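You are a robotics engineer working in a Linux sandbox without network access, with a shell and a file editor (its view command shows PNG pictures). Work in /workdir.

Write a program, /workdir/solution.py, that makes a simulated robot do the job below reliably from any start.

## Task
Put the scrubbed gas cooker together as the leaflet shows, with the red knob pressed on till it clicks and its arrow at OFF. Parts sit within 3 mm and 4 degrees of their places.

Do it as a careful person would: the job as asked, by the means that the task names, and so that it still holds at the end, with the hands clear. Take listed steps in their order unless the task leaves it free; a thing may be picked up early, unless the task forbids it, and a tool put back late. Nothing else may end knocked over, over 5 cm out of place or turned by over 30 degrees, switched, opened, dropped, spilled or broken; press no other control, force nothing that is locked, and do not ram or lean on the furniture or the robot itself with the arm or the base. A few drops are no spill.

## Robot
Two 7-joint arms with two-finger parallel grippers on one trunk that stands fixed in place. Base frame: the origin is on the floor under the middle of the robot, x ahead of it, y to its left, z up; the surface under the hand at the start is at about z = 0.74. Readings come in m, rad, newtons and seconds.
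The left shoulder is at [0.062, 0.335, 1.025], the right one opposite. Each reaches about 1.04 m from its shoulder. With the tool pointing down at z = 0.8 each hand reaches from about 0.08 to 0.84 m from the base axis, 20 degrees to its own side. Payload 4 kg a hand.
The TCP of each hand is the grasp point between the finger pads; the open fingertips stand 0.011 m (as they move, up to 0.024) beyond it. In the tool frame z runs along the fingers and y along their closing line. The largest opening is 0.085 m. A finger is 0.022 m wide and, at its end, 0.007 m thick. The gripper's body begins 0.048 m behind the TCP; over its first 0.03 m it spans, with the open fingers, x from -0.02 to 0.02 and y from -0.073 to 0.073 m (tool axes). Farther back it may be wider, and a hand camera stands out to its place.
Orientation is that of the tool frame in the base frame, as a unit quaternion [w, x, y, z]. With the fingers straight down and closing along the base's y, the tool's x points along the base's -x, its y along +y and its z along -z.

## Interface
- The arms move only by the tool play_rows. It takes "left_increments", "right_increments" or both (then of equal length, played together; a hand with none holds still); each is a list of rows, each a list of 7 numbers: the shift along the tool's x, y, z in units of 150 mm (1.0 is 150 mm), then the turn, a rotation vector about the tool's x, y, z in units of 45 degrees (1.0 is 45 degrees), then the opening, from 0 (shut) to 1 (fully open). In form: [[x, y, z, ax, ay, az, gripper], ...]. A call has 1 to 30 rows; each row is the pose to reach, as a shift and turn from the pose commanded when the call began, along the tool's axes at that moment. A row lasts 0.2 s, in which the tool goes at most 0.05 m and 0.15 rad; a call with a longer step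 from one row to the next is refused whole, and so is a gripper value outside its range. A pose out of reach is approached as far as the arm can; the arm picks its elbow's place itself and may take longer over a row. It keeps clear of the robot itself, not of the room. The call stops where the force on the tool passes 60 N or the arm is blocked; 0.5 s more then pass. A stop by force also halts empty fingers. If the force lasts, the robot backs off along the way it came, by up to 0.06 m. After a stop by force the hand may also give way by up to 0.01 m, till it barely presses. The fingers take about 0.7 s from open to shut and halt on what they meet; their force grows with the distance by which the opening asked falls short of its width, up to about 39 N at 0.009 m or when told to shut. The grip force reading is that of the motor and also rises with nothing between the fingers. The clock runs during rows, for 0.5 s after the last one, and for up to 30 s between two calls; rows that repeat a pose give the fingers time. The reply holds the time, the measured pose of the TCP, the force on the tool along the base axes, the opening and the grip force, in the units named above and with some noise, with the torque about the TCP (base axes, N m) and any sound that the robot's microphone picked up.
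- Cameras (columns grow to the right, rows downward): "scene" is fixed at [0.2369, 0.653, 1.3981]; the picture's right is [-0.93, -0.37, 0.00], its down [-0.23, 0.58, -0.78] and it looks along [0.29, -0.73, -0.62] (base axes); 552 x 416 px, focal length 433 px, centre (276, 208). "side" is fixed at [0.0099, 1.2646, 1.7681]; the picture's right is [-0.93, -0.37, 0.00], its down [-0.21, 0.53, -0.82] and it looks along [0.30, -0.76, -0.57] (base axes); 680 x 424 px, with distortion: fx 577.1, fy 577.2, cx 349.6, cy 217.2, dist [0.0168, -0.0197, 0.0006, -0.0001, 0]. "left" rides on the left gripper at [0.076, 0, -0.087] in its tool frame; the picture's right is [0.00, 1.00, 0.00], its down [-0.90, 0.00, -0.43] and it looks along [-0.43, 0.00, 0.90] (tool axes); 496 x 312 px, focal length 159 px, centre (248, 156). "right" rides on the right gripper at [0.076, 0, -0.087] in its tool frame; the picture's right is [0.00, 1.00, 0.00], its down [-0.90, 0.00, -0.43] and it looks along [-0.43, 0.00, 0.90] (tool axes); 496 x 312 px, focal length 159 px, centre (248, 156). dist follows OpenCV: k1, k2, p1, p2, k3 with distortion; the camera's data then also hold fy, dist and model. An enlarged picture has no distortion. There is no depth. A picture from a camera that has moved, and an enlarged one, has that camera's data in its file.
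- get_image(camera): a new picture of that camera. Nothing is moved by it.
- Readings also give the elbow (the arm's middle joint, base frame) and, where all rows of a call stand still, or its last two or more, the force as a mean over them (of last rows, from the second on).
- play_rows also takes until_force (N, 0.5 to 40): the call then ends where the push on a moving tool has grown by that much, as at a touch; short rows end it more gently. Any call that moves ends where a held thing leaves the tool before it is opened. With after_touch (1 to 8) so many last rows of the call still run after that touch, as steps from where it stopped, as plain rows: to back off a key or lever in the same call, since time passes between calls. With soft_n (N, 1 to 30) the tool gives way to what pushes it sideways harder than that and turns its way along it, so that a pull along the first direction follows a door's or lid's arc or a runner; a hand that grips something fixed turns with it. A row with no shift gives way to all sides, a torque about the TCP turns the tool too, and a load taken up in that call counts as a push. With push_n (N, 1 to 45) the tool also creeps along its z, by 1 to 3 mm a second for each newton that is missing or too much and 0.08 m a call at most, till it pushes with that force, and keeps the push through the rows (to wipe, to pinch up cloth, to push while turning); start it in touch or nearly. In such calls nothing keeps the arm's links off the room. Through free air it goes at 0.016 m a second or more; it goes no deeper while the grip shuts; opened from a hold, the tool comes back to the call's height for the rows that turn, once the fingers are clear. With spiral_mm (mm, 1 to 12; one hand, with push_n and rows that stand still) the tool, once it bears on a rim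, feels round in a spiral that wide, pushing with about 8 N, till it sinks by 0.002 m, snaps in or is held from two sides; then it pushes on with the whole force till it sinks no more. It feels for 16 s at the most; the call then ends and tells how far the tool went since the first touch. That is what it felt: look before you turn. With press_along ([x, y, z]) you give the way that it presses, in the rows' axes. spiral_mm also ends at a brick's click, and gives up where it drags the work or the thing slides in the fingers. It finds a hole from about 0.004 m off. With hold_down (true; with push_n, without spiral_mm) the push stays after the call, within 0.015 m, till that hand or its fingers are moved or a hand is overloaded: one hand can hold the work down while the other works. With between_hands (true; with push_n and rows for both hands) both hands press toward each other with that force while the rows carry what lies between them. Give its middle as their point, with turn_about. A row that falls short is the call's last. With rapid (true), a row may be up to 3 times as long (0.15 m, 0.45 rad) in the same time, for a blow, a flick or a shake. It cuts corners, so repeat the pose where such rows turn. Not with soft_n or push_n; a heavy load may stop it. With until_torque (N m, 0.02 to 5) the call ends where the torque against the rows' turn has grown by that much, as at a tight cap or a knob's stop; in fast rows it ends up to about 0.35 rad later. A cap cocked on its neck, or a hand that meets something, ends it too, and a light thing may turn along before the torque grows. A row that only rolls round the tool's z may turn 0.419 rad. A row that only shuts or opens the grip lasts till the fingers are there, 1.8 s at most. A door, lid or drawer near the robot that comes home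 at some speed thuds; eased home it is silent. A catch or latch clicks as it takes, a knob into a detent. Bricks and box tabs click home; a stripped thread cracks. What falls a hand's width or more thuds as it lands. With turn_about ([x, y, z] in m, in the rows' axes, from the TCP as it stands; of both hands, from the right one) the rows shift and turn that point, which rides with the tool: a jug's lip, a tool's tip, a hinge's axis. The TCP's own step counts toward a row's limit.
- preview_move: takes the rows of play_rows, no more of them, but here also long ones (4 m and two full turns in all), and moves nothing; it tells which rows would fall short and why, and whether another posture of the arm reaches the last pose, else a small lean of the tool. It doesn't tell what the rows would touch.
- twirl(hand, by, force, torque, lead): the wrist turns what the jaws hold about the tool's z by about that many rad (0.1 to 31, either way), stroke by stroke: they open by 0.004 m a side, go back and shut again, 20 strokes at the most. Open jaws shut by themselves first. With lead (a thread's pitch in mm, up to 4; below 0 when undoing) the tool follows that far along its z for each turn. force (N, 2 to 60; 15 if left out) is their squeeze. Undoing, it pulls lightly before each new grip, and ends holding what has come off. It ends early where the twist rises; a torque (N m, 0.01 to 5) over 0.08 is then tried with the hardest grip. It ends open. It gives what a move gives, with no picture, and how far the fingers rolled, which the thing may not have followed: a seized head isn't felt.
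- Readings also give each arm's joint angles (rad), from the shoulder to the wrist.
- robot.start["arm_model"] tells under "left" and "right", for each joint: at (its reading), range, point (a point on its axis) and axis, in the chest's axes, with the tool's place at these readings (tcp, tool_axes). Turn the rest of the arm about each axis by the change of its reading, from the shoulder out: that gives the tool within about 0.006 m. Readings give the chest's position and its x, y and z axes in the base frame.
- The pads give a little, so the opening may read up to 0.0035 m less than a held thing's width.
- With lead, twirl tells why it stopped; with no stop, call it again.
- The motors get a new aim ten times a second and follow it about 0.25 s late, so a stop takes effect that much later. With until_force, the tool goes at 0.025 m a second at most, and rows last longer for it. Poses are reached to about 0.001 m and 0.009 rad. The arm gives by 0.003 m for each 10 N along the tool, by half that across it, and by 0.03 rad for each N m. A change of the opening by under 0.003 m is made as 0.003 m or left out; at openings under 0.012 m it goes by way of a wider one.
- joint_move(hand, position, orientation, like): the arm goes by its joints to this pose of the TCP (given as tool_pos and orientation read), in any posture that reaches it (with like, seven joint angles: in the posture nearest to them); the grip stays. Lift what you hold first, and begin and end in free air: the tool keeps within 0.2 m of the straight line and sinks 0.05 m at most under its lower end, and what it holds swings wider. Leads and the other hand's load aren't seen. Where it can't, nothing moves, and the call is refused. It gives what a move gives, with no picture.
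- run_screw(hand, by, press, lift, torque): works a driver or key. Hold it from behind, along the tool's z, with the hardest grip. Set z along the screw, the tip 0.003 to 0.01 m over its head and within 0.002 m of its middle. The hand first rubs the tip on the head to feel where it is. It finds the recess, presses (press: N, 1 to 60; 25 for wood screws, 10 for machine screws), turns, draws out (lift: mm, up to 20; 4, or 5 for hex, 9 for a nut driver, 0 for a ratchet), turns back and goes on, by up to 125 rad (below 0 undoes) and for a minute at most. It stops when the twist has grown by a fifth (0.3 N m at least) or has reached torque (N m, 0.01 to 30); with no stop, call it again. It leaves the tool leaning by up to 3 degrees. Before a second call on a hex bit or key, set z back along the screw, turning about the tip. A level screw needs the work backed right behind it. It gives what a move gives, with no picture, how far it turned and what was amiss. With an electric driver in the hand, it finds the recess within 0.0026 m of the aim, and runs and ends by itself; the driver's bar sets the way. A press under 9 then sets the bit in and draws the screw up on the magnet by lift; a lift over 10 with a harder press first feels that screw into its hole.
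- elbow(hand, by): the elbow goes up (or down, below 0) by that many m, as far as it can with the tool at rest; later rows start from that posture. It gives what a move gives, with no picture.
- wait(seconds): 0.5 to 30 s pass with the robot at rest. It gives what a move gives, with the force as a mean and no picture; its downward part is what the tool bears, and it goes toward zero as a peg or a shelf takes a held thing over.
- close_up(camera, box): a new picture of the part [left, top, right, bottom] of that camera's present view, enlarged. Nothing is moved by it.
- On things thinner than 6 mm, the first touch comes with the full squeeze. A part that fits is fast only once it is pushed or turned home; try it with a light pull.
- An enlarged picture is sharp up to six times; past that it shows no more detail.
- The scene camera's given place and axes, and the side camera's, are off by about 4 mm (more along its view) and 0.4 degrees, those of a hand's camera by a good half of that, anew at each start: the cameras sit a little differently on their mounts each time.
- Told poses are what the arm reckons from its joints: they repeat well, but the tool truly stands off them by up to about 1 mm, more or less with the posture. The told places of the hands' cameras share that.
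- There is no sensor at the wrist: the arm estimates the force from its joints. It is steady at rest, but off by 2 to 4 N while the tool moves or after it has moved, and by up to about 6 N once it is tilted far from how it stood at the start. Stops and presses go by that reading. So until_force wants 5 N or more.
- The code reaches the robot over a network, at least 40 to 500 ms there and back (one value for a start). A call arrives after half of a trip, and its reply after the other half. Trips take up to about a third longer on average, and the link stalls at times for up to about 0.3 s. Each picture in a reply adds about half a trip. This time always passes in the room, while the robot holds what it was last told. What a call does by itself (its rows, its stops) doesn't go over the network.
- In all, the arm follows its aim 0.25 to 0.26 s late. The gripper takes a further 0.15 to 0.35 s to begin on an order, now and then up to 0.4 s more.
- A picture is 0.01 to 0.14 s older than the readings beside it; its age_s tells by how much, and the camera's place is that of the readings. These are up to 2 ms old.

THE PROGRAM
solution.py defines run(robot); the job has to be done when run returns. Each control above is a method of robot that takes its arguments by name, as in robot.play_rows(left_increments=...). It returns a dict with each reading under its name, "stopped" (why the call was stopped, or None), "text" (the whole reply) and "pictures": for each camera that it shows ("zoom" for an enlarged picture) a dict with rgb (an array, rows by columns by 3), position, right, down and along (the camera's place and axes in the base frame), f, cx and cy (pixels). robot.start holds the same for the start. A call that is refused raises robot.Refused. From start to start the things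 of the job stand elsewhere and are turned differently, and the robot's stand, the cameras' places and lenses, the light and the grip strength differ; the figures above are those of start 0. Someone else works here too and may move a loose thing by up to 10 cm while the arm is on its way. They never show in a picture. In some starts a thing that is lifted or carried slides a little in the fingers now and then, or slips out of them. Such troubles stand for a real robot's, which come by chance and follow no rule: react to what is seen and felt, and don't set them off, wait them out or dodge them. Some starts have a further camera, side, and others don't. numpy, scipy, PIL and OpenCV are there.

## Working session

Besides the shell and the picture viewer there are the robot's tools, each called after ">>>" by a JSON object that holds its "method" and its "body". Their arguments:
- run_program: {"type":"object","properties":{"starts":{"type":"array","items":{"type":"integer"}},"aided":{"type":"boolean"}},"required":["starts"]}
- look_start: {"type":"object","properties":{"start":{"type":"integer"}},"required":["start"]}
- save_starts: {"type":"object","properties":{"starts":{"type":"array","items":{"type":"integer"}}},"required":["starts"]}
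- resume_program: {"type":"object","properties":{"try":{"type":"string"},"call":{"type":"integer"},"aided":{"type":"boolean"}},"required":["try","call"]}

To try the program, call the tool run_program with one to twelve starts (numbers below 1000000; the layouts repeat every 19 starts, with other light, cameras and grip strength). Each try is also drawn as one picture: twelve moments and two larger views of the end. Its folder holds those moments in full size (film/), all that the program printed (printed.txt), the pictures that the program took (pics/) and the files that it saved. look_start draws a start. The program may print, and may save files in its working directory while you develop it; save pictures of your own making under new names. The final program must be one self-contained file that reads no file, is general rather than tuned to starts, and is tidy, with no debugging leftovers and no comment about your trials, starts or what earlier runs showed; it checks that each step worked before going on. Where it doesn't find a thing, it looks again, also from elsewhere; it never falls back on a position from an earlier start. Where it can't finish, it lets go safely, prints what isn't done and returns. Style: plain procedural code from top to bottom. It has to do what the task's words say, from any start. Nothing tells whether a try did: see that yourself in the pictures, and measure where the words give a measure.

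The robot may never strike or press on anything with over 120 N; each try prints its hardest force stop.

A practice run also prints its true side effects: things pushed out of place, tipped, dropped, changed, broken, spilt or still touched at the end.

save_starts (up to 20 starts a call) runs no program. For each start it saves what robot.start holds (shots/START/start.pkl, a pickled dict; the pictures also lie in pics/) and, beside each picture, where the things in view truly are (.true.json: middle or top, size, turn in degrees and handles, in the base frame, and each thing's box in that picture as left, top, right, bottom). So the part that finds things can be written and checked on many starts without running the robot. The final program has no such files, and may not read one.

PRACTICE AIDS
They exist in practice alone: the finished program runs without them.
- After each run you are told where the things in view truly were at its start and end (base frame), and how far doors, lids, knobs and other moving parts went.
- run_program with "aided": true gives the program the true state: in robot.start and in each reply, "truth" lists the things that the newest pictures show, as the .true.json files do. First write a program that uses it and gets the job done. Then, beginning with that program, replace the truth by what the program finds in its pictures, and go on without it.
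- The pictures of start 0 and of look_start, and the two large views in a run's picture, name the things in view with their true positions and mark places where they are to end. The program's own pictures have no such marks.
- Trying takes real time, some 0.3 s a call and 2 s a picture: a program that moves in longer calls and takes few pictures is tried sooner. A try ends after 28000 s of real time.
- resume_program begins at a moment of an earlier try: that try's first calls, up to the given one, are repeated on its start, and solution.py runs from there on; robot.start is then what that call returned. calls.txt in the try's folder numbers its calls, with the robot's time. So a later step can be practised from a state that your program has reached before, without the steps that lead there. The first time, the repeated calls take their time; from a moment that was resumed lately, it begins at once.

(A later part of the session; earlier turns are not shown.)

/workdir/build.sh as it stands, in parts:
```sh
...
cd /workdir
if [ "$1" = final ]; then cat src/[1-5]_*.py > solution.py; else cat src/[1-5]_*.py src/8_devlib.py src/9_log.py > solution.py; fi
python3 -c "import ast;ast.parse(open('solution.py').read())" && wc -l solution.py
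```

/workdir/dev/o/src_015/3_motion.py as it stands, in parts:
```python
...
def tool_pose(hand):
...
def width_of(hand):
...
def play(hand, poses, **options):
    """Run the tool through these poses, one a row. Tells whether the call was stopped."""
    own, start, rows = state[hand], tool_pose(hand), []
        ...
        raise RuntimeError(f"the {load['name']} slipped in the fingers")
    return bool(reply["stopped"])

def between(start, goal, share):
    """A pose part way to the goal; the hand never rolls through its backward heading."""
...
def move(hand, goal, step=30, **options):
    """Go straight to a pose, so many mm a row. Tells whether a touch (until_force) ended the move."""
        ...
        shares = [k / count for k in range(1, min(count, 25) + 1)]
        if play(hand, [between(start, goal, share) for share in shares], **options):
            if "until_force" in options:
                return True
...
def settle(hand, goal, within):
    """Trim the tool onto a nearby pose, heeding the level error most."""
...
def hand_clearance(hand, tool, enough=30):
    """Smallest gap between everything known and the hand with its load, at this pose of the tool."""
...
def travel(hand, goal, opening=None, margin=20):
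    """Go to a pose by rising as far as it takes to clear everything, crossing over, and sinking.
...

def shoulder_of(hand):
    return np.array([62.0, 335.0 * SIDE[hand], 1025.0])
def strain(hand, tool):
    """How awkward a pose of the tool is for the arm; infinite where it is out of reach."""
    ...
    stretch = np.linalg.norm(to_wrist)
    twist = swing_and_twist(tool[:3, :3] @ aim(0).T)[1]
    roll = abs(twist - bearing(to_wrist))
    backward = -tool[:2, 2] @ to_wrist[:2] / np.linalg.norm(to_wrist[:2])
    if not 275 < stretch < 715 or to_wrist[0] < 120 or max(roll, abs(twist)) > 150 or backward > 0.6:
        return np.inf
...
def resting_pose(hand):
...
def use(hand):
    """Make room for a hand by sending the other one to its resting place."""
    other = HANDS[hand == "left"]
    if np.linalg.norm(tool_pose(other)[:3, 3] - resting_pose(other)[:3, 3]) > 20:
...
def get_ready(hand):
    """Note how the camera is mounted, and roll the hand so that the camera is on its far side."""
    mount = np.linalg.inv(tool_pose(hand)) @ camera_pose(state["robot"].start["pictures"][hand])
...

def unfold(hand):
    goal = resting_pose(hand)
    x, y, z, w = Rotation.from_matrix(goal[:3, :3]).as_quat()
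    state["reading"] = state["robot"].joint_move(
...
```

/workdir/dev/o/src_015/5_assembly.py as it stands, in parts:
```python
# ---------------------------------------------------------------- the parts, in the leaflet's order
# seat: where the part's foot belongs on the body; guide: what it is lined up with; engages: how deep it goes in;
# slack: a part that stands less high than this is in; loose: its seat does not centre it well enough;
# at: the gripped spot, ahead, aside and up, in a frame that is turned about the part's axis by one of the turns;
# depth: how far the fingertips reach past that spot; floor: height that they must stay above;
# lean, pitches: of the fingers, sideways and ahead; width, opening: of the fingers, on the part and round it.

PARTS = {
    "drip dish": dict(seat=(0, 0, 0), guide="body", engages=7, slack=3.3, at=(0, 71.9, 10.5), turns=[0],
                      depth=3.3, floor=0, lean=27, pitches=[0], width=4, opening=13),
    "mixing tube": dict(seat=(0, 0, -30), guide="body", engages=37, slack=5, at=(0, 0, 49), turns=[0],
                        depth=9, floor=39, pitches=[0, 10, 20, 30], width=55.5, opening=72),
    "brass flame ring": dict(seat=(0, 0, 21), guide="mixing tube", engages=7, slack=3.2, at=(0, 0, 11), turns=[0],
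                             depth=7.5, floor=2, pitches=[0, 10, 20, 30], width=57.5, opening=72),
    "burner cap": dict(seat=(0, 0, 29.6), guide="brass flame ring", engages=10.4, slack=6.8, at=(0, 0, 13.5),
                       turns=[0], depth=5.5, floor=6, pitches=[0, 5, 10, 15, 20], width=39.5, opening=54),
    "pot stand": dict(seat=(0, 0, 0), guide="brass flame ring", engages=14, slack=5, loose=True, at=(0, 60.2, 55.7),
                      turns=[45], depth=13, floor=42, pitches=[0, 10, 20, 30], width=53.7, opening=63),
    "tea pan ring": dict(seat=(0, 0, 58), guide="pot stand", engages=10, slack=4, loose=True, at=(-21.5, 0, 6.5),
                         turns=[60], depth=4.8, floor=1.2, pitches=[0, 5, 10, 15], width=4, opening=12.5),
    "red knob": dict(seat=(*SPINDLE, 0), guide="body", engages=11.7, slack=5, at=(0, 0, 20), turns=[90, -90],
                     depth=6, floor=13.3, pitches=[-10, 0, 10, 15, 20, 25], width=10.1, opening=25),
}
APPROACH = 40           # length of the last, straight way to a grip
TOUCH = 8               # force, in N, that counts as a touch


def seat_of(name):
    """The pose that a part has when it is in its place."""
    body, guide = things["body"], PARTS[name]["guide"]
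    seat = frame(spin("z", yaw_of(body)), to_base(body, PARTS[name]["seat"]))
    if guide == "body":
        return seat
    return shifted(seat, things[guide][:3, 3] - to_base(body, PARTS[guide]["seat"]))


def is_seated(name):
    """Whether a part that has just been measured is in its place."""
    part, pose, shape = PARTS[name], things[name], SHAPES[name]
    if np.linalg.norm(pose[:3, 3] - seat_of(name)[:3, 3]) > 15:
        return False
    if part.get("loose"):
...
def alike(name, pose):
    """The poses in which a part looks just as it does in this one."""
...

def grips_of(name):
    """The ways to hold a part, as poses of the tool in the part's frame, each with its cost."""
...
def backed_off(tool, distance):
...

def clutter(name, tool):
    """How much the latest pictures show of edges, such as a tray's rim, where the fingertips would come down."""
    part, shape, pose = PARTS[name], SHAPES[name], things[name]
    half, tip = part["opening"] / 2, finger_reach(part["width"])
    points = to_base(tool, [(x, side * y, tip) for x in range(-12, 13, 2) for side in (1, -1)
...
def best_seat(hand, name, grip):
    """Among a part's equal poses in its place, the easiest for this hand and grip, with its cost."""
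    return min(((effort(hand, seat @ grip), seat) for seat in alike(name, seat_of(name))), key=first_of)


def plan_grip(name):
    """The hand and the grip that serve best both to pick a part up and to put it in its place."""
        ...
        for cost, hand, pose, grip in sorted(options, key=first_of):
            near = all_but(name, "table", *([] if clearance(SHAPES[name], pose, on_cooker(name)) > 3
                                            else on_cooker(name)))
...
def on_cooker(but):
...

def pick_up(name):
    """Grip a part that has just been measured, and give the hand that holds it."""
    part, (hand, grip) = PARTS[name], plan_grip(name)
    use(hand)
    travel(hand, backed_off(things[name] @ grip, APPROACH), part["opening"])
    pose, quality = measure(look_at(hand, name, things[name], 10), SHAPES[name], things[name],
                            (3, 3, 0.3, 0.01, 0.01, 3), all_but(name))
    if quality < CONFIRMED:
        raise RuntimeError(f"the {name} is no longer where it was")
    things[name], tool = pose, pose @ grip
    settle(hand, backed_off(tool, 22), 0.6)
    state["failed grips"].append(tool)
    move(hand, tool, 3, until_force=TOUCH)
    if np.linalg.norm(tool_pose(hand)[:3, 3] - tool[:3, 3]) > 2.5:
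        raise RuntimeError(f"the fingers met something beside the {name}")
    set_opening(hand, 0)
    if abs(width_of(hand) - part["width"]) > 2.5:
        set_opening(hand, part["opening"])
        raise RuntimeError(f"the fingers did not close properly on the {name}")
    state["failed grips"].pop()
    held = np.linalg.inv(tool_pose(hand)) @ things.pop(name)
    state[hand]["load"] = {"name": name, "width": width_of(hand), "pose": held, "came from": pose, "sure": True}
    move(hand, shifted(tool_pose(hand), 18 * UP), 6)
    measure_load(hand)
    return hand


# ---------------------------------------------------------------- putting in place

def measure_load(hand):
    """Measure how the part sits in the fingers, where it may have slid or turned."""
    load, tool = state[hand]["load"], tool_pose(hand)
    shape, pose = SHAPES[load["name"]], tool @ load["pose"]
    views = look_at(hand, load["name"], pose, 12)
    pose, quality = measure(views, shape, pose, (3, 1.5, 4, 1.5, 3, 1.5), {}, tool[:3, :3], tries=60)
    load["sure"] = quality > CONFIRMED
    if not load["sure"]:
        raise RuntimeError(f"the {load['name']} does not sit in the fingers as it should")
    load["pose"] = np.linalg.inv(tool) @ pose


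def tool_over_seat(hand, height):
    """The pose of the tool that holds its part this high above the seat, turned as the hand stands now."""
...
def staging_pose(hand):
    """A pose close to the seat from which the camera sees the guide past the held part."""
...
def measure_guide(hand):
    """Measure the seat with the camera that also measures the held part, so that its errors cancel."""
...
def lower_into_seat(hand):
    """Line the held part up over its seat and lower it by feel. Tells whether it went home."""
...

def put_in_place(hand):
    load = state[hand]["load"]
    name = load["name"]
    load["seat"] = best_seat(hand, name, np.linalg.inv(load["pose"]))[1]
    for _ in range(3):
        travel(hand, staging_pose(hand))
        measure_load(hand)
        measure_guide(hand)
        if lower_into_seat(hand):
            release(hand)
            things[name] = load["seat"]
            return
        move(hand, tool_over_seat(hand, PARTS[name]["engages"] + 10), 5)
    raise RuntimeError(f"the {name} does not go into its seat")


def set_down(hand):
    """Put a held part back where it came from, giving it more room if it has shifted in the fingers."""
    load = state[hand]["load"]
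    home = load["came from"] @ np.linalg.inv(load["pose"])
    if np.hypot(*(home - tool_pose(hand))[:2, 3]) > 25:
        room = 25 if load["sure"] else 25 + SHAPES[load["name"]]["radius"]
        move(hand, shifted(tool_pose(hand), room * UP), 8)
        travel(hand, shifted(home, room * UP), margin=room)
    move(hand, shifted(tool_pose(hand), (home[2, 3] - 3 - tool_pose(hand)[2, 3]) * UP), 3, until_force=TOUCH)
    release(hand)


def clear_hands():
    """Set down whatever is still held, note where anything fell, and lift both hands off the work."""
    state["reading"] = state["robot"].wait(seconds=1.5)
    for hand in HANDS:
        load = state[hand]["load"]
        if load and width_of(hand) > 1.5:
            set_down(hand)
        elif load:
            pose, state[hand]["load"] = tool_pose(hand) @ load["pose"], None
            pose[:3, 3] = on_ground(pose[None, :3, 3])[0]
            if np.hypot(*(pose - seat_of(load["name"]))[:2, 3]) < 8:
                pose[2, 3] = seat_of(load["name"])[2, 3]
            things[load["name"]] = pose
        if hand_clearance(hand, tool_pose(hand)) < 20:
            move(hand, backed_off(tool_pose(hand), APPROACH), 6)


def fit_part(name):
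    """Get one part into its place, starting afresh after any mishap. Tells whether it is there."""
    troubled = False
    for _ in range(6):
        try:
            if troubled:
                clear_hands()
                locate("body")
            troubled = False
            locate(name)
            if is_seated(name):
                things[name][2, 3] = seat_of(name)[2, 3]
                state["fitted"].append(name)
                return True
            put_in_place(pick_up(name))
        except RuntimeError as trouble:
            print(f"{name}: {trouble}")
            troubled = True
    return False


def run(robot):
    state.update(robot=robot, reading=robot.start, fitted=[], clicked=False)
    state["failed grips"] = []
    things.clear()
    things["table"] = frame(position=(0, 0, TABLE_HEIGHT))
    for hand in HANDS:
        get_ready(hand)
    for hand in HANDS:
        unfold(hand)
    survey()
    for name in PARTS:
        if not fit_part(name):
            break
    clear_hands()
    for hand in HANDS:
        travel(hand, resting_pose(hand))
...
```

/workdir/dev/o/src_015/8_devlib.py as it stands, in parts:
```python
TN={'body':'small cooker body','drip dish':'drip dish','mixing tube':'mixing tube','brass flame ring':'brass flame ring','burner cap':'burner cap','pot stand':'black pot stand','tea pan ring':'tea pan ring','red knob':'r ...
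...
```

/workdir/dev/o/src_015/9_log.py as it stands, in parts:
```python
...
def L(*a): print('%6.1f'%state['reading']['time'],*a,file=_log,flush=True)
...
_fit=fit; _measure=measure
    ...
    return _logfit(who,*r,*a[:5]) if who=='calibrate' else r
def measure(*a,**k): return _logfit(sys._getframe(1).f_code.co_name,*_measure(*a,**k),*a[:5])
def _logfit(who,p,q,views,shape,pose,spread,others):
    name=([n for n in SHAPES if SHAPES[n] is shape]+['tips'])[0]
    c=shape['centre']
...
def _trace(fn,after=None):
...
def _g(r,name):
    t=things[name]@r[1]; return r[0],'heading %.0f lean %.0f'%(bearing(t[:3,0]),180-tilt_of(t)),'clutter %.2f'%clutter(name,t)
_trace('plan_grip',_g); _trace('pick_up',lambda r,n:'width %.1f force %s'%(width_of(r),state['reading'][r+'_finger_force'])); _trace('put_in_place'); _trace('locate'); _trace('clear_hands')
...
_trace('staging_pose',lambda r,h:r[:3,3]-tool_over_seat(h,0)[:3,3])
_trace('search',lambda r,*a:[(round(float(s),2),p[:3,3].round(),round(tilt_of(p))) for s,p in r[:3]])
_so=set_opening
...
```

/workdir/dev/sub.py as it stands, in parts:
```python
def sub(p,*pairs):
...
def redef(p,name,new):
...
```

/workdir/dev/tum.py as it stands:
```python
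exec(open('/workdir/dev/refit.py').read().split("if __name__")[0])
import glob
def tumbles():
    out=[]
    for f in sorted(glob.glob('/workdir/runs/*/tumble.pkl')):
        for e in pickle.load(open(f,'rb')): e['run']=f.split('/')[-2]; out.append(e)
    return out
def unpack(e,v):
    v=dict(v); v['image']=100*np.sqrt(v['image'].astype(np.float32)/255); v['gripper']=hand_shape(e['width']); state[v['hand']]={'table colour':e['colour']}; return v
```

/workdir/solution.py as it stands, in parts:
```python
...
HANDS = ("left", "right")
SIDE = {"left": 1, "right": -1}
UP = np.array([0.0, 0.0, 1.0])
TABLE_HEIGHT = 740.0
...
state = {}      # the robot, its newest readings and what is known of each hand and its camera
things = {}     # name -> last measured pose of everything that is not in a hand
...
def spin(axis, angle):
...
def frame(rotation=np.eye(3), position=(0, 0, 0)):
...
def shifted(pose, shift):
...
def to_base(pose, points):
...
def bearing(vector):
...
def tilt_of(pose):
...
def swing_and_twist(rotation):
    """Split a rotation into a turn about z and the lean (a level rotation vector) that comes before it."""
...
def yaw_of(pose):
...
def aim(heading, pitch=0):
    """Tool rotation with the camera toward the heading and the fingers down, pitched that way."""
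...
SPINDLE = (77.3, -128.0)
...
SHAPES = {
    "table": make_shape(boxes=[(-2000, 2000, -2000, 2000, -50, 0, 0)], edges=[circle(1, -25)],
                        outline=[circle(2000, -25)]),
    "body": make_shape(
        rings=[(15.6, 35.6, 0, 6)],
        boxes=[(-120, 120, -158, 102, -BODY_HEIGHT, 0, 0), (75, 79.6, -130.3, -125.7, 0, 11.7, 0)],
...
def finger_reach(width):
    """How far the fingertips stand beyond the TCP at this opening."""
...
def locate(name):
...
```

```bash
cd /workdir && python3 - <<'E'
exec(open('/workdir/dev/sub.py').read())
s=open('src/5_assembly.py').read()
a=s.index('# seat: where'); b=s.index('APPROACH = 40')
s=s[:a]+'''# seat: where the part's foot belongs on the body; guide: what it is lined up with; engages: how deep it goes in;
# slack: a part that stands less high than this is in; loose: its seat does not centre it well enough.

PARTS = {
    "drip dish": dict(seat=(0, 0, 0), guide="body", engages=7, slack=3.3),
    "mixing tube": dict(seat=(0, 0, -30), guide="body", engages=37, slack=5),
    "brass flame ring": dict(seat=(0, 0, 21), guide="mixing tube", engages=7, slack=3.2),
    "burner cap": dict(seat=(0, 0, 29.6), guide="brass flame ring", engages=10.4, slack=6.8),
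    "pot stand": dict(seat=(0, 0, 0), guide="brass flame ring", engages=14, slack=5, loose=True),
    "tea pan ring": dict(seat=(0, 0, 58), guide="pot stand", engages=10, slack=4, loose=True),
    "red knob": dict(seat=(*SPINDLE, 0), guide="body", engages=11.7, slack=5),
}

# How each part is held to put it in place, and how one that has fallen over is taken by its foot instead.
# at: the gripped spot, ahead, aside and up, in a frame that is turned about the part's axis by one of the turns;
# depth: how far the fingertips reach past that spot; floor: height that they must stay above;
# lean, pitches: of the fingers, sideways and ahead; width, opening: of the fingers, on the part and round it.

HOLDS = {
    "drip dish": dict(at=(0, 71.9, 10.5), turns=[0], depth=3.3, floor=0, lean=27, pitches=[0], width=4, opening=13),
    "mixing tube": dict(at=(0, 0, 49), turns=[0], depth=9, floor=39, pitches=[-30, 0, 10, 20, 30],
                        width=55.5, opening=72),
    "brass flame ring": dict(at=(0, 0, 11), turns=[0], depth=7.5, floor=2, pitches=[0, 10, 20, 30],
                             width=57.5, opening=72),
    "burner cap": dict(at=(0, 0, 13.5), turns=[0], depth=5.5, floor=6, pitches=[0, 5, 10, 15, 20],
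                       width=39.5, opening=54),
    "pot stand": dict(at=(0, 60.2, 55.7), turns=[45], depth=13, floor=42, pitches=[0, 10, 20, 30],
                      width=53.7, opening=63),
    "tea pan ring": dict(at=(-21.5, 0, 6.5), turns=[60], depth=4.8, floor=1.2, pitches=[0, 5, 10, 15, 20, 25],
                         width=4, opening=12.5),
    "red knob": dict(at=(0, 0, 20), turns=[90, -90], depth=6, floor=13.3, pitches=[-10, 0, 10, 15, 20, 25, 30],
                     width=10.1, opening=25),
}
FROM_BELOW = range(60, 301, 15)
FOOT_HOLDS = {
    "mixing tube": dict(at=(0, 0, 14), turns=[0], depth=8, pitches=FROM_BELOW, width=30, opening=46),
    "brass flame ring": dict(at=(0, 0, 11), turns=[0], depth=4, pitches=FROM_BELOW, width=57.5, opening=72),
    "burner cap": dict(at=(0, 0, 3), turns=[0], depth=5, pitches=[180], width=20, opening=32),
    "red knob": dict(at=(0, 0, -1), turns=range(0, 360, 15), depth=8, pitches=FROM_BELOW, width=36, opening=50),
}
PARKING = (-70, -120, 0)        # a free spot on the cooker's top, where a small part can be gripped anew
MEETING = (470, 0, 1020)        # where one hand passes a part to the other
DETOUR = 12                     # cost of either of these, against that of an awkward pose
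'''+s[b:]
open('src/5_assembly.py','w').write(s)
redef('5_assembly.py','grips_of','''
def grips_of(hold):
    """The ways to apply a hold, as poses of the tool in the part's frame, each with its cost."""
    ahead, aside, height = hold["at"]
    for pitch in hold["pitches"]:
        depth, cost = hold["depth"], DETOUR
        if "floor" in hold:
            sine, cosine = np.sin(np.radians(abs(pitch))), np.cos(np.radians(pitch))
            depth, cost = min(depth, (height - hold["floor"] - 11 * sine) / cosine), (pitch / 26) ** 2
        for side in (1, -1) if aside else (1,):
            grip = frame(spin("x", -side * hold.get("lean", 0)) @ aim(0, pitch), (ahead, side * aside, height))
            for turn in hold["turns"]:
                yield frame(spin("z", turn)) @ backed_off(grip, finger_reach(hold["width"]) - depth), cost
''')
redef('5_assembly.py','effort','''
def effort(hand, tool, headroom):
    return max(strain(hand, tool), strain(hand, shifted(tool, headroom * UP)))


def lean_of(tool):
    return 180 - tilt_of(tool)
''')
sub('5_assembly.py','''def clutter(name, tool):''','''def clutter(name, hold, tool):''','''    part, shape, pose = PARTS[name], SHAPES[name], things[name]
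    half, tip = part["opening"] / 2, finger_reach(part["width"])''','''    shape, pose = SHAPES[name], things[name]
    half, tip = hold["opening"] / 2, finger_reach(hold["width"])''',
'''effort(hand, seat @ grip), seat)''','''effort(hand, seat @ grip, 40), seat)''')
redef('5_assembly.py','on_cooker','')
redef('5_assembly.py','plan_grip','''
def placing_cost(hand, name, grip):
    """The cost of bringing a part home in this grip; a small part can go by way of the parking spot."""
    return min(best_seat(hand, name, grip)[0], DETOUR if name in FOOT_HOLDS else np.inf)


def has_room(name, hold, pose, grip, margin):
    """Whether the open hand can come down to a grip past everything else, the ground and the part itself."""
    shape, opened, tool = SHAPES[name], hand_shape(hold["opening"]), pose @ grip
    near = all_but(name, "table")
    if clearance(shape, pose, {other: things[other] for other in on_cooker()}) < 3:
        near = all_but(name, "table", *on_cooker())
    return (footing(opened, tool)[2] > footing(shape, pose)[2] - 1.5 and clearance(opened, tool, all_but(name)) > -1
            and all(clearance(opened, backed_off(tool, back), near) > margin for back in (0, 20, APPROACH))
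            and ("floor" in hold or gap_between(hand_shape(hold["width"] + 4), grip, shape, frame()) > 0.5))


def plan_grip(name):
    """The hand, the hold and the grip that serve best both to pick a part up and to put it in its place."""
    options = []
    for hold in [holds[name] for holds in (HOLDS, FOOT_HOLDS) if name in holds]:
        for grip, grip_cost in grips_of(hold):
            poses = [pose for pose in alike(name, things[name]) if lean_of(pose @ grip) < 46]
            onward = {hand: placing_cost(hand, name, grip) if poses and "floor" in hold else 0 for hand in HANDS}
            for pose in poses:
                tool = pose @ grip
                failures = sum(np.abs(tool - other)[:3, :3].max() < 0.4 and np.linalg.norm((tool - other)[:3, 3]) < 30
                               for other in state["failed grips"])
                cost = grip_cost + (lean_of(tool) / 40) ** 2 + 20 * clutter(name, hold, tool) + 3 * failures
                options += [(cost + effort(hand, tool, 70) + onward[hand], hand, hold, pose, grip) for hand in HANDS]
    options = sorted((option for option in options if option[0] < np.inf), key=first_of)
    for limit, margin in ((DETOUR, 8), (DETOUR, 2), (np.inf, 8), (np.inf, 2), (np.inf, -1)):
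        for cost, hand, hold, pose, grip in options:
            if cost < limit and has_room(name, hold, pose, grip, margin):
                things[name] = pose
                return hand, hold, grip
    raise RuntimeError(f"there is no way to grip the {name}")


def close_on(hand, name, hold, tool):
    """Bring the open fingers the last, straight way to a grip and shut them on the part."""
    settle(hand, backed_off(tool, 22), 0.6)
    state["failed grips"].append(tool)
    move(hand, tool, 3, until_force=TOUCH)
    if np.linalg.norm(tool_pose(hand)[:3, 3] - tool[:3, 3]) > 2.5:
        move(hand, backed_off(tool, APPROACH), 6)
        raise RuntimeError(f"the fingers met something beside the {name}")
    set_opening(hand, 0)
    if abs(width_of(hand) - hold["width"]) > 2.5:
        set_opening(hand, hold["opening"])
        move(hand, backed_off(tool, APPROACH), 6)
        raise RuntimeError(f"the fingers did not close properly on the {name}")
    state["failed grips"].pop()


def note_load(hand, name, hold, pose):
    """Remember what a hand holds, how, and where it can be put back."""
    state[hand]["load"] = {"name": name, "hold": hold, "width": width_of(hand), "sure": True,
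                           "pose": np.linalg.inv(tool_pose(hand)) @ pose, "home": pose}
''')
redef('5_assembly.py','pick_up','''
def pick_up(name):
    """Grip a part that has just been measured, and give the hand that holds it."""
    hand, hold, grip = plan_grip(name)
    use(hand)
    travel(hand, backed_off(things[name] @ grip, APPROACH), hold["opening"])
    pose, quality = measure(look_at(hand, name, things[name], 10), SHAPES[name], things[name],
                            (3, 3, 0.3, 0.01, 0.01, 3), all_but(name))
    if quality < CONFIRMED:
        raise RuntimeError(f"the {name} is no longer where it was")
    things[name] = pose
    close_on(hand, name, hold, pose @ grip)
    note_load(hand, name, hold, things.pop(name))
    move(hand, shifted(tool_pose(hand), 18 * UP), 6)
    measure_load(hand)
    return hand


def plan_handover(giver):
    """The giver's pose at the meeting point, and the turn of its part and the grip by which the other takes it."""
    load, taker, options = state[giver]["load"], other_hand(giver), []
    name = load["name"]
    rotations = [spin("x", -SIDE[giver] * lean) @ aim(SIDE[giver] * heading)
                 for lean in (30, 50, 70, 90) for heading in range(-60, 91, 30)]
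    meetings = [frame(rotation, MEETING - rotation @ load["pose"][:3, 3]) for rotation in rotations]
    giving = hand_shape(load["hold"]["opening"]), hand_shape(load["hold"]["width"])
    for grip, grip_cost in grips_of(HOLDS[name]):
        cost = grip_cost + placing_cost(taker, name, grip)
        for turn in alike(name, frame()):
            taking = load["pose"] @ turn @ grip
            gap = min(gap_between(hand_shape(HOLDS[name]["opening"]), backed_off(taking, back), shape, frame())
                      for back in (0, 15) for shape in giving)
            for meeting in meetings if gap > 1.5 else ():
                tool = meeting @ taking
                if lean_of(tool) < 100 and -SIDE[taker] * tool[1, 2] > 0.5 and SIDE[taker] * twist_of(tool) > -80:
                    total = cost + strain(giver, meeting) + strain(taker, tool) + max(8 - gap, 0)
                    options.append((total, meeting, turn, grip))
    if not options or min(options, key=first_of)[0] == np.inf:
        raise RuntimeError(f"there is no way to pass the {name} to the other hand")
    return min(options, key=first_of)[1:]


def hand_over(giver):
    """Turn a part that is held by its foot the right way up, by passing it to the other hand. Gives that hand."""
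    load, taker = state[giver]["load"], other_hand(giver)
    name, (meeting, turn, grip) = load["name"], plan_handover(giver)
    travel(giver, meeting)
    measure_load(giver)
    pose = tool_pose(giver) @ load["pose"] @ turn
    travel(taker, backed_off(pose @ grip, 3 * APPROACH), HOLDS[name]["opening"])
    close_on(taker, name, HOLDS[name], pose @ grip)
    note_load(taker, name, HOLDS[name], pose)
    state[taker]["load"]["home"] = parking_pose(taker)
    let_go(giver, 3 * APPROACH)
    use(taker)
    measure_load(taker)
    return taker


def parking_pose(hand):
    """The easiest pose in which to stand the held part on the parking spot, turned as nearly right as can be."""
    load, options = state[hand]["load"], []
    for turn in range(-180, 180, 15):
        pose = frame(spin("z", yaw_of(things["body"]) + turn), to_base(things["body"], PARKING))
        tool = pose @ np.linalg.inv(load["pose"])
        gap = clearance(hand_shape(load["hold"]["opening"]), tool, all_but("body"), 10)
        options.append((effort(hand, tool, 40) + (10 - gap) + (turn / 60) ** 2 * bool(SHAPES[load["name"]]["period"]),
                        pose))
    return min(options, key=first_of)[1]
''')
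sub('5_assembly.py','''    load["sure"] = quality > CONFIRMED
''','''    if load["name"] == "red knob":
        pose = arrow_ahead(views[0], pose)
    load["sure"] = quality > CONFIRMED
''')
redef('5_assembly.py','release','''
def let_go(hand, distance=APPROACH):
    """Open the fingers and draw them straight back."""
    load, state[hand]["load"] = state[hand]["load"], None
    set_opening(hand, load["hold"]["opening"])
    move(hand, backed_off(tool_pose(hand), distance), 6)
''')
redef('5_assembly.py','put_in_place','''
def put_in_place(hand):
    """Put the held part into its seat, or onto the parking spot if this grip cannot take it there."""
    load = state[hand]["load"]
    name = load["name"]
    cost, load["seat"] = best_seat(hand, name, np.linalg.inv(load["pose"]))
    if cost > DETOUR and name in FOOT_HOLDS:
        load["home"] = parking_pose(hand)
        return set_down(hand)
    for _ in range(3):
        travel(hand, staging_pose(hand))
        measure_load(hand)
        measure_guide(hand)
        if lower_into_seat(hand):
            things[name] = load["seat"]
            return let_go(hand)
        move(hand, tool_over_seat(hand, PARTS[name]["engages"] + 10), 5)
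    raise RuntimeError(f"the {name} does not go into its seat")
''')
redef('5_assembly.py','set_down','''
def set_down(hand):
    """Put a held part down where it may be left, giving it more room if it has shifted in the fingers."""
    load = state[hand]["load"]
    home = load["home"] @ np.linalg.inv(load["pose"])
    if np.hypot(*(home - tool_pose(hand))[:2, 3]) > 25:
        room = 25 if load["sure"] else 25 + SHAPES[load["name"]]["radius"]
        move(hand, shifted(tool_pose(hand), room * UP), 8)
        travel(hand, shifted(home, room * UP), margin=room)
    move(hand, shifted(tool_pose(hand), (home[2, 3] - 3 - tool_pose(hand)[2, 3]) * UP), 3, until_force=TOUCH)
    things[load["name"]] = tool_pose(hand) @ load["pose"]
    let_go(hand)
''')
redef('5_assembly.py','clear_hands','''
def clear_hands():
    """Set down whatever is still held, note where anything fell, and lift both hands off the work."""
    state["reading"] = state["robot"].wait(seconds=1.5)
    for hand in sorted(HANDS, key=lambda hand: bool(state[hand]["load"])):
        load = state[hand]["load"]
        if load and width_of(hand) > 1.5:
            use(hand)
            set_down(hand)
        elif load:
            name, state[hand]["load"] = load["name"], None
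            below, seat = on_ground(to_base(tool_pose(hand), load["pose"][None, :3, 3]))[0], seat_of(name)
            things[name] = frame(spin("z", yaw_of(tool_pose(hand) @ load["pose"])), below)
            if np.hypot(*(below - seat[:3, 3])[:2]) < 8:
                things[name][2, 3] = seat[2, 3]
        if hand_clearance(hand, tool_pose(hand)) < 20:
            move(hand, backed_off(tool_pose(hand), APPROACH), 6)
''')
redef('5_assembly.py','fit_part','''
def fit_part(name):
    """Get one part into its place, starting afresh after any mishap."""
    troubled = False
    for _ in range(8):
        try:
            if troubled:
                clear_hands()
                locate("body")
            troubled = False
            locate(name)
            if is_seated(name):
                things[name][2, 3] = seat_of(name)[2, 3]
                return state["fitted"].append(name)
            hand = pick_up(name)
            put_in_place(hand if state[hand]["load"]["hold"] is HOLDS[name] else hand_over(hand))
        except (RuntimeError, state["robot"].Refused) as trouble:
            print(f"{name}: {trouble}")
            troubled = True
    raise RuntimeError(f"giving up on the {name}")


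def assemble():
    for hand in HANDS:
        unfold(hand)
    survey()
    for name in PARTS:
        fit_part(name)


def withdraw():
    for hand in HANDS:
        travel(hand, resting_pose(hand))
''')
redef('5_assembly.py','run','''
def run(robot):
    state.update({"robot": robot, "reading": robot.start, "fitted": [], "failed grips": [], "clicked": False})
    things.clear()
    things["table"] = frame(position=(0, 0, TABLE_HEIGHT))
    for hand in HANDS:
        get_ready(hand)
    for stage in (assemble, clear_hands, withdraw):
        try:
            stage()
        except (RuntimeError, robot.Refused) as trouble:
            print(trouble)
    missing = [name for name in PARTS if name not in state["fitted"]]
    print("Not in place: " + ", ".join(missing) if missing else "The cooker is assembled.")
''')
sub('3_motion.py','''    """Run the tool through these poses, one a row. Tells whether the call was stopped."""''','''    """Run the tool through these poses, one a row. Tells why the call was stopped, if it was."""''',
'''    return bool(reply["stopped"])''','''    return reply["stopped"]''',
'''        if play(hand, [between(start, goal, share) for share in shares], **options):
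            if "until_force" in options:''','''        stopped = play(hand, [between(start, goal, share) for share in shares], **options)
        if stopped and "left the tool" in stopped:
            continue
        if stopped:
            if "until_force" in options:''',
'''    twist = swing_and_twist(tool[:3, :3] @ aim(0).T)[1]
    roll = abs(twist - bearing(to_wrist))''','''    twist = twist_of(tool)
    roll = abs(twist - bearing(to_wrist))''',
'''def shoulder_of(hand):''','''def twist_of(tool):
    """How far the hand is rolled from having its camera ahead."""
    return swing_and_twist(tool[:3, :3] @ aim(0).T)[1]


def shoulder_of(hand):''',
'275 < stretch < 715','275 < stretch < 720',
'''    other = HANDS[hand == "left"]''','''    other = other_hand(hand)''',
'''    """Note how the camera is mounted, and roll the hand so that the camera is on its far side."""''','''    """Note how the hand's camera is said to be mounted."""''',
'''def unfold(hand):
''','''def unfold(hand):
    """Go to the resting place by the joints, rolling the hand so that the camera is on its far side."""
''')
sub('9_log.py','''    t=things[name]@r[1]; return r[0],'heading %.0f lean %.0f'%(bearing(t[:3,0]),180-tilt_of(t)),'clutter %.2f'%clutter(name,t)''',
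'''    t=things[name]@r[2]; return r[0],'direct' if 'floor' in r[1] else 'FOOT','twist %.0f lean %.0f pitch %.0f'%(twist_of(t),180-tilt_of(t),lean_of(r[2])),'clutter %.2f'%clutter(name,r[1],t)''',
'''_trace('search',lambda r,*a:[(round(float(s),2),p[:3,3].round(),round(tilt_of(p))) for s,p in r[:3]])''',
'''_trace('candidates',lambda r,*a:[(p[:3,3].round(),round(tilt_of(p))) for p in r[:3]])
_trace('plan_handover',lambda r,h:[('twist %.0f lean %.0f'%(twist_of(t),lean_of(t))) for t in (r[0],r[0]@state[h]['load']['pose']@r[1]@r[2])]); _trace('hand_over'); _trace('set_down')
def _agreed(p,sides,name,options):
    if p is None: _logfit('NOT agreed',options[0],0,sides[0],SHAPES[name],options[0],(2.5,)*6,all_but(name)); return 'none'
    for vs in sides: _logfit('inspect',p,_fit(vs,SHAPES[name],p,(2,2,2,.01,.01,1),all_but(name),np.eye(3),REACHES[2:])[1],vs,SHAPES[name],p,(2.5,)*6,all_but(name))
_ap=agreed_pose
def agreed_pose(*a): r=_ap(*a); _agreed(r,*a); return r''',
'''def measure(*a,**k): return _logfit(sys._getframe(1).f_code.co_name,*_measure(*a,**k),*a[:5])''',
'''def measure(*a,**k):
    who=sys._getframe(1).f_code.co_name; r=_measure(*a,**k)
    return r if who=='refine' else _logfit(who,*r,*a[:5])''')
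E
cat > dev/x_drop.py <<'E'

# ======== development: let each small part fall once, tilted, to practise the recovery
_pick=pick_up; _dropped=set(); _rng=None
def pick_up(name):
    global _rng
    hand=_pick(name)
    _rng=_rng or np.random.default_rng(int(abs(things['body'][0,3]*1000)))
    if name in DROP and name not in _dropped:
        _dropped.add(name); t=tool_pose(hand); ld=state[hand]['load']
        if name in ('drip dish','pot stand','tea pan ring'):
            move(hand,shifted(t,UP*_rng.uniform(30,100)),15); move(hand,tool_pose(hand)@frame(spin('x',_rng.uniform(-15,15))))
        else:
            goal=np.array([things['body'][0,3]-_rng.uniform(130,190),things['body'][1,3]+SIDE[hand]*_rng.uniform(250,300),860.])
            R=spin('x',-SIDE[hand]*0)@aim(SIDE[hand]*-10,_rng.uniform(70,82))
            travel(hand,frame(aim(0,15),goal+40*UP)); move(hand,frame(R,goal+40*UP))
            R=R@spin('z',_rng.choice([-1,1])*_rng.uniform(125,150)); move(hand,frame(R,goal+40*UP)); move(hand,frame(R,goal-20*UP),15)
        L('HOOK drop',name,'tilt',tilt_of(tool_pose(hand)@ld['pose']))
        ld['sure']=False; set_opening(hand,85); state['reading']=state['robot'].wait(seconds=1); set_opening(hand,0)
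        keep=tool_pose(hand)@ld['pose']; move(hand,shifted(tool_pose(hand),70*UP)); move(hand,frame(aim(0,10),tool_pose(hand)[:3,3])); ld['pose']=np.linalg.inv(tool_pose(hand))@keep
        look(hand); L('HOOK landed',_truth[TN[name]])
        raise RuntimeError('hook drop')
    return hand
_so2=set_opening
def set_opening(hand,o): (_so2 if state['failed grips'] else _so)(hand,o)
E
cat > dev/build_drop.sh <<'E'
#!/bin/bash
cd /workdir; (cat src/[1-5]_*.py src/8_devlib.py src/9_log.py; echo "DROP=$1"; cat dev/x_drop.py) > solution.py; python3 -c "import ast;ast.parse(open('solution.py').read())" && wc -l solution.py
E
chmod +x dev/build_drop.sh; dev/build_drop.sh "['mixing tube','brass flame ring','burner cap','red knob']"
cat > dev/t_plan.py <<'E'
exec(open('/workdir/dev/tum.py').read())
for f in ('4_finding','5_assembly'): exec(compile(open(f'/workdir/src/{f}.py').read(),f,'exec'))
state.update({'fitted':[],'failed grips':[],'views':[],'left':{},'right':{}})
e=tumbles()[8]; rng=np.random.default_rng(0)
for name in FOOT_HOLDS:
  for rest in SHAPES[name]['rests']:
    for k in range(2):
        things.clear(); things.update(table=e['things']['table'],body=e['things']['body'])
        P=resting_poses(SHAPES[name],rest,np.array([600,300*(1 if 'knob' in name else -1),744.]),15); things[name]=P[rng.integers(len(P))]
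        t=time.time()
        try: h,hold,g=plan_grip(name)
        except RuntimeError as x: print(name,rest,x); continue
        T=things[name]@g; msg='%s %s yaw %d: %s %s twist %.0f lean %.0f pitch %.0f %.1fs'%(name[-6:],rest,yaw_of(things[name]),h,'direct' if 'floor' in hold else 'FOOT',twist_of(T),lean_of(T),lean_of(g),time.time()-t)
        if 'floor' not in hold:
            state[h]['load']=dict(name=name,hold=hold,pose=np.linalg.inv(g)); t=time.time()
            try:
                m,turn,g2=plan_handover(h); tk=np.linalg.inv(g)@turn@g2
                msg+=' | '+str([('%.0f/%.0f'%(twist_of(x),lean_of(x))) for x in (m,m@tk)])+' pitch %.0f gap %.1f seat %.1f %.1fs'%(lean_of(g2),gap_between(hand_shape(HOLDS[name]['opening']),tk,hand_shape(hold['opening']),frame()),best_seat(other_hand(h),name,g2)[0],time.time()-t)
            except RuntimeError as x: msg+=' | '+str(x)
        else: msg+=' seat %.1f'%best_seat(h,name,g)[0]
        print(msg,flush=True)
        if rest[0]%180==0 and 'knob' not in name: break
E
OMP_NUM_THREADS=1 python3 dev/t_plan.py
```

```text
1485 solution.py
g tube (0, 0) yaw 0: right direct twist 0 lean 10 pitch 10 0.1s seat 0.0
g tube (69, 0) yaw -45: right direct twist -50 lean 40 pitch 30 0.1s seat 0.0
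g tube (69, 0) yaw -120: right direct twist -125 lean 40 pitch 30 0.1s seat 0.0
g tube (90, 0) yaw 0: right FOOT twist 0 lean 0 pitch 90 0.1s | ['-60/70', '-74/52'] pitch 20 gap 19.2 seat 0.0 1.1s
g tube (90, 0) yaw 90: right FOOT twist 90 lean 0 pitch 90 0.1s | ['60/30', '3/60'] pitch 10 gap 10.3 seat 0.2 0.7s
g tube (180, 0) yaw 0: right FOOT twist 0 lean 0 pitch 180 0.1s | ['0/90', '10/90'] pitch 10 gap 23.8 seat 0.2 1.6sTraceback (most recent call last):
  File "/workdir/dev/t_plan.py", line 11, in <module>
    try: h,hold,g=plan_grip(name)
                  ~~~~~~~~~^^^^^^
  File "5_assembly", line 151, in plan_grip
  File "5_assembly", line 131, in placing_cost
  File "5_assembly", line 126, in best_seat
  File "5_assembly", line 57, in seat_of
KeyError: 'mixing tube'
```

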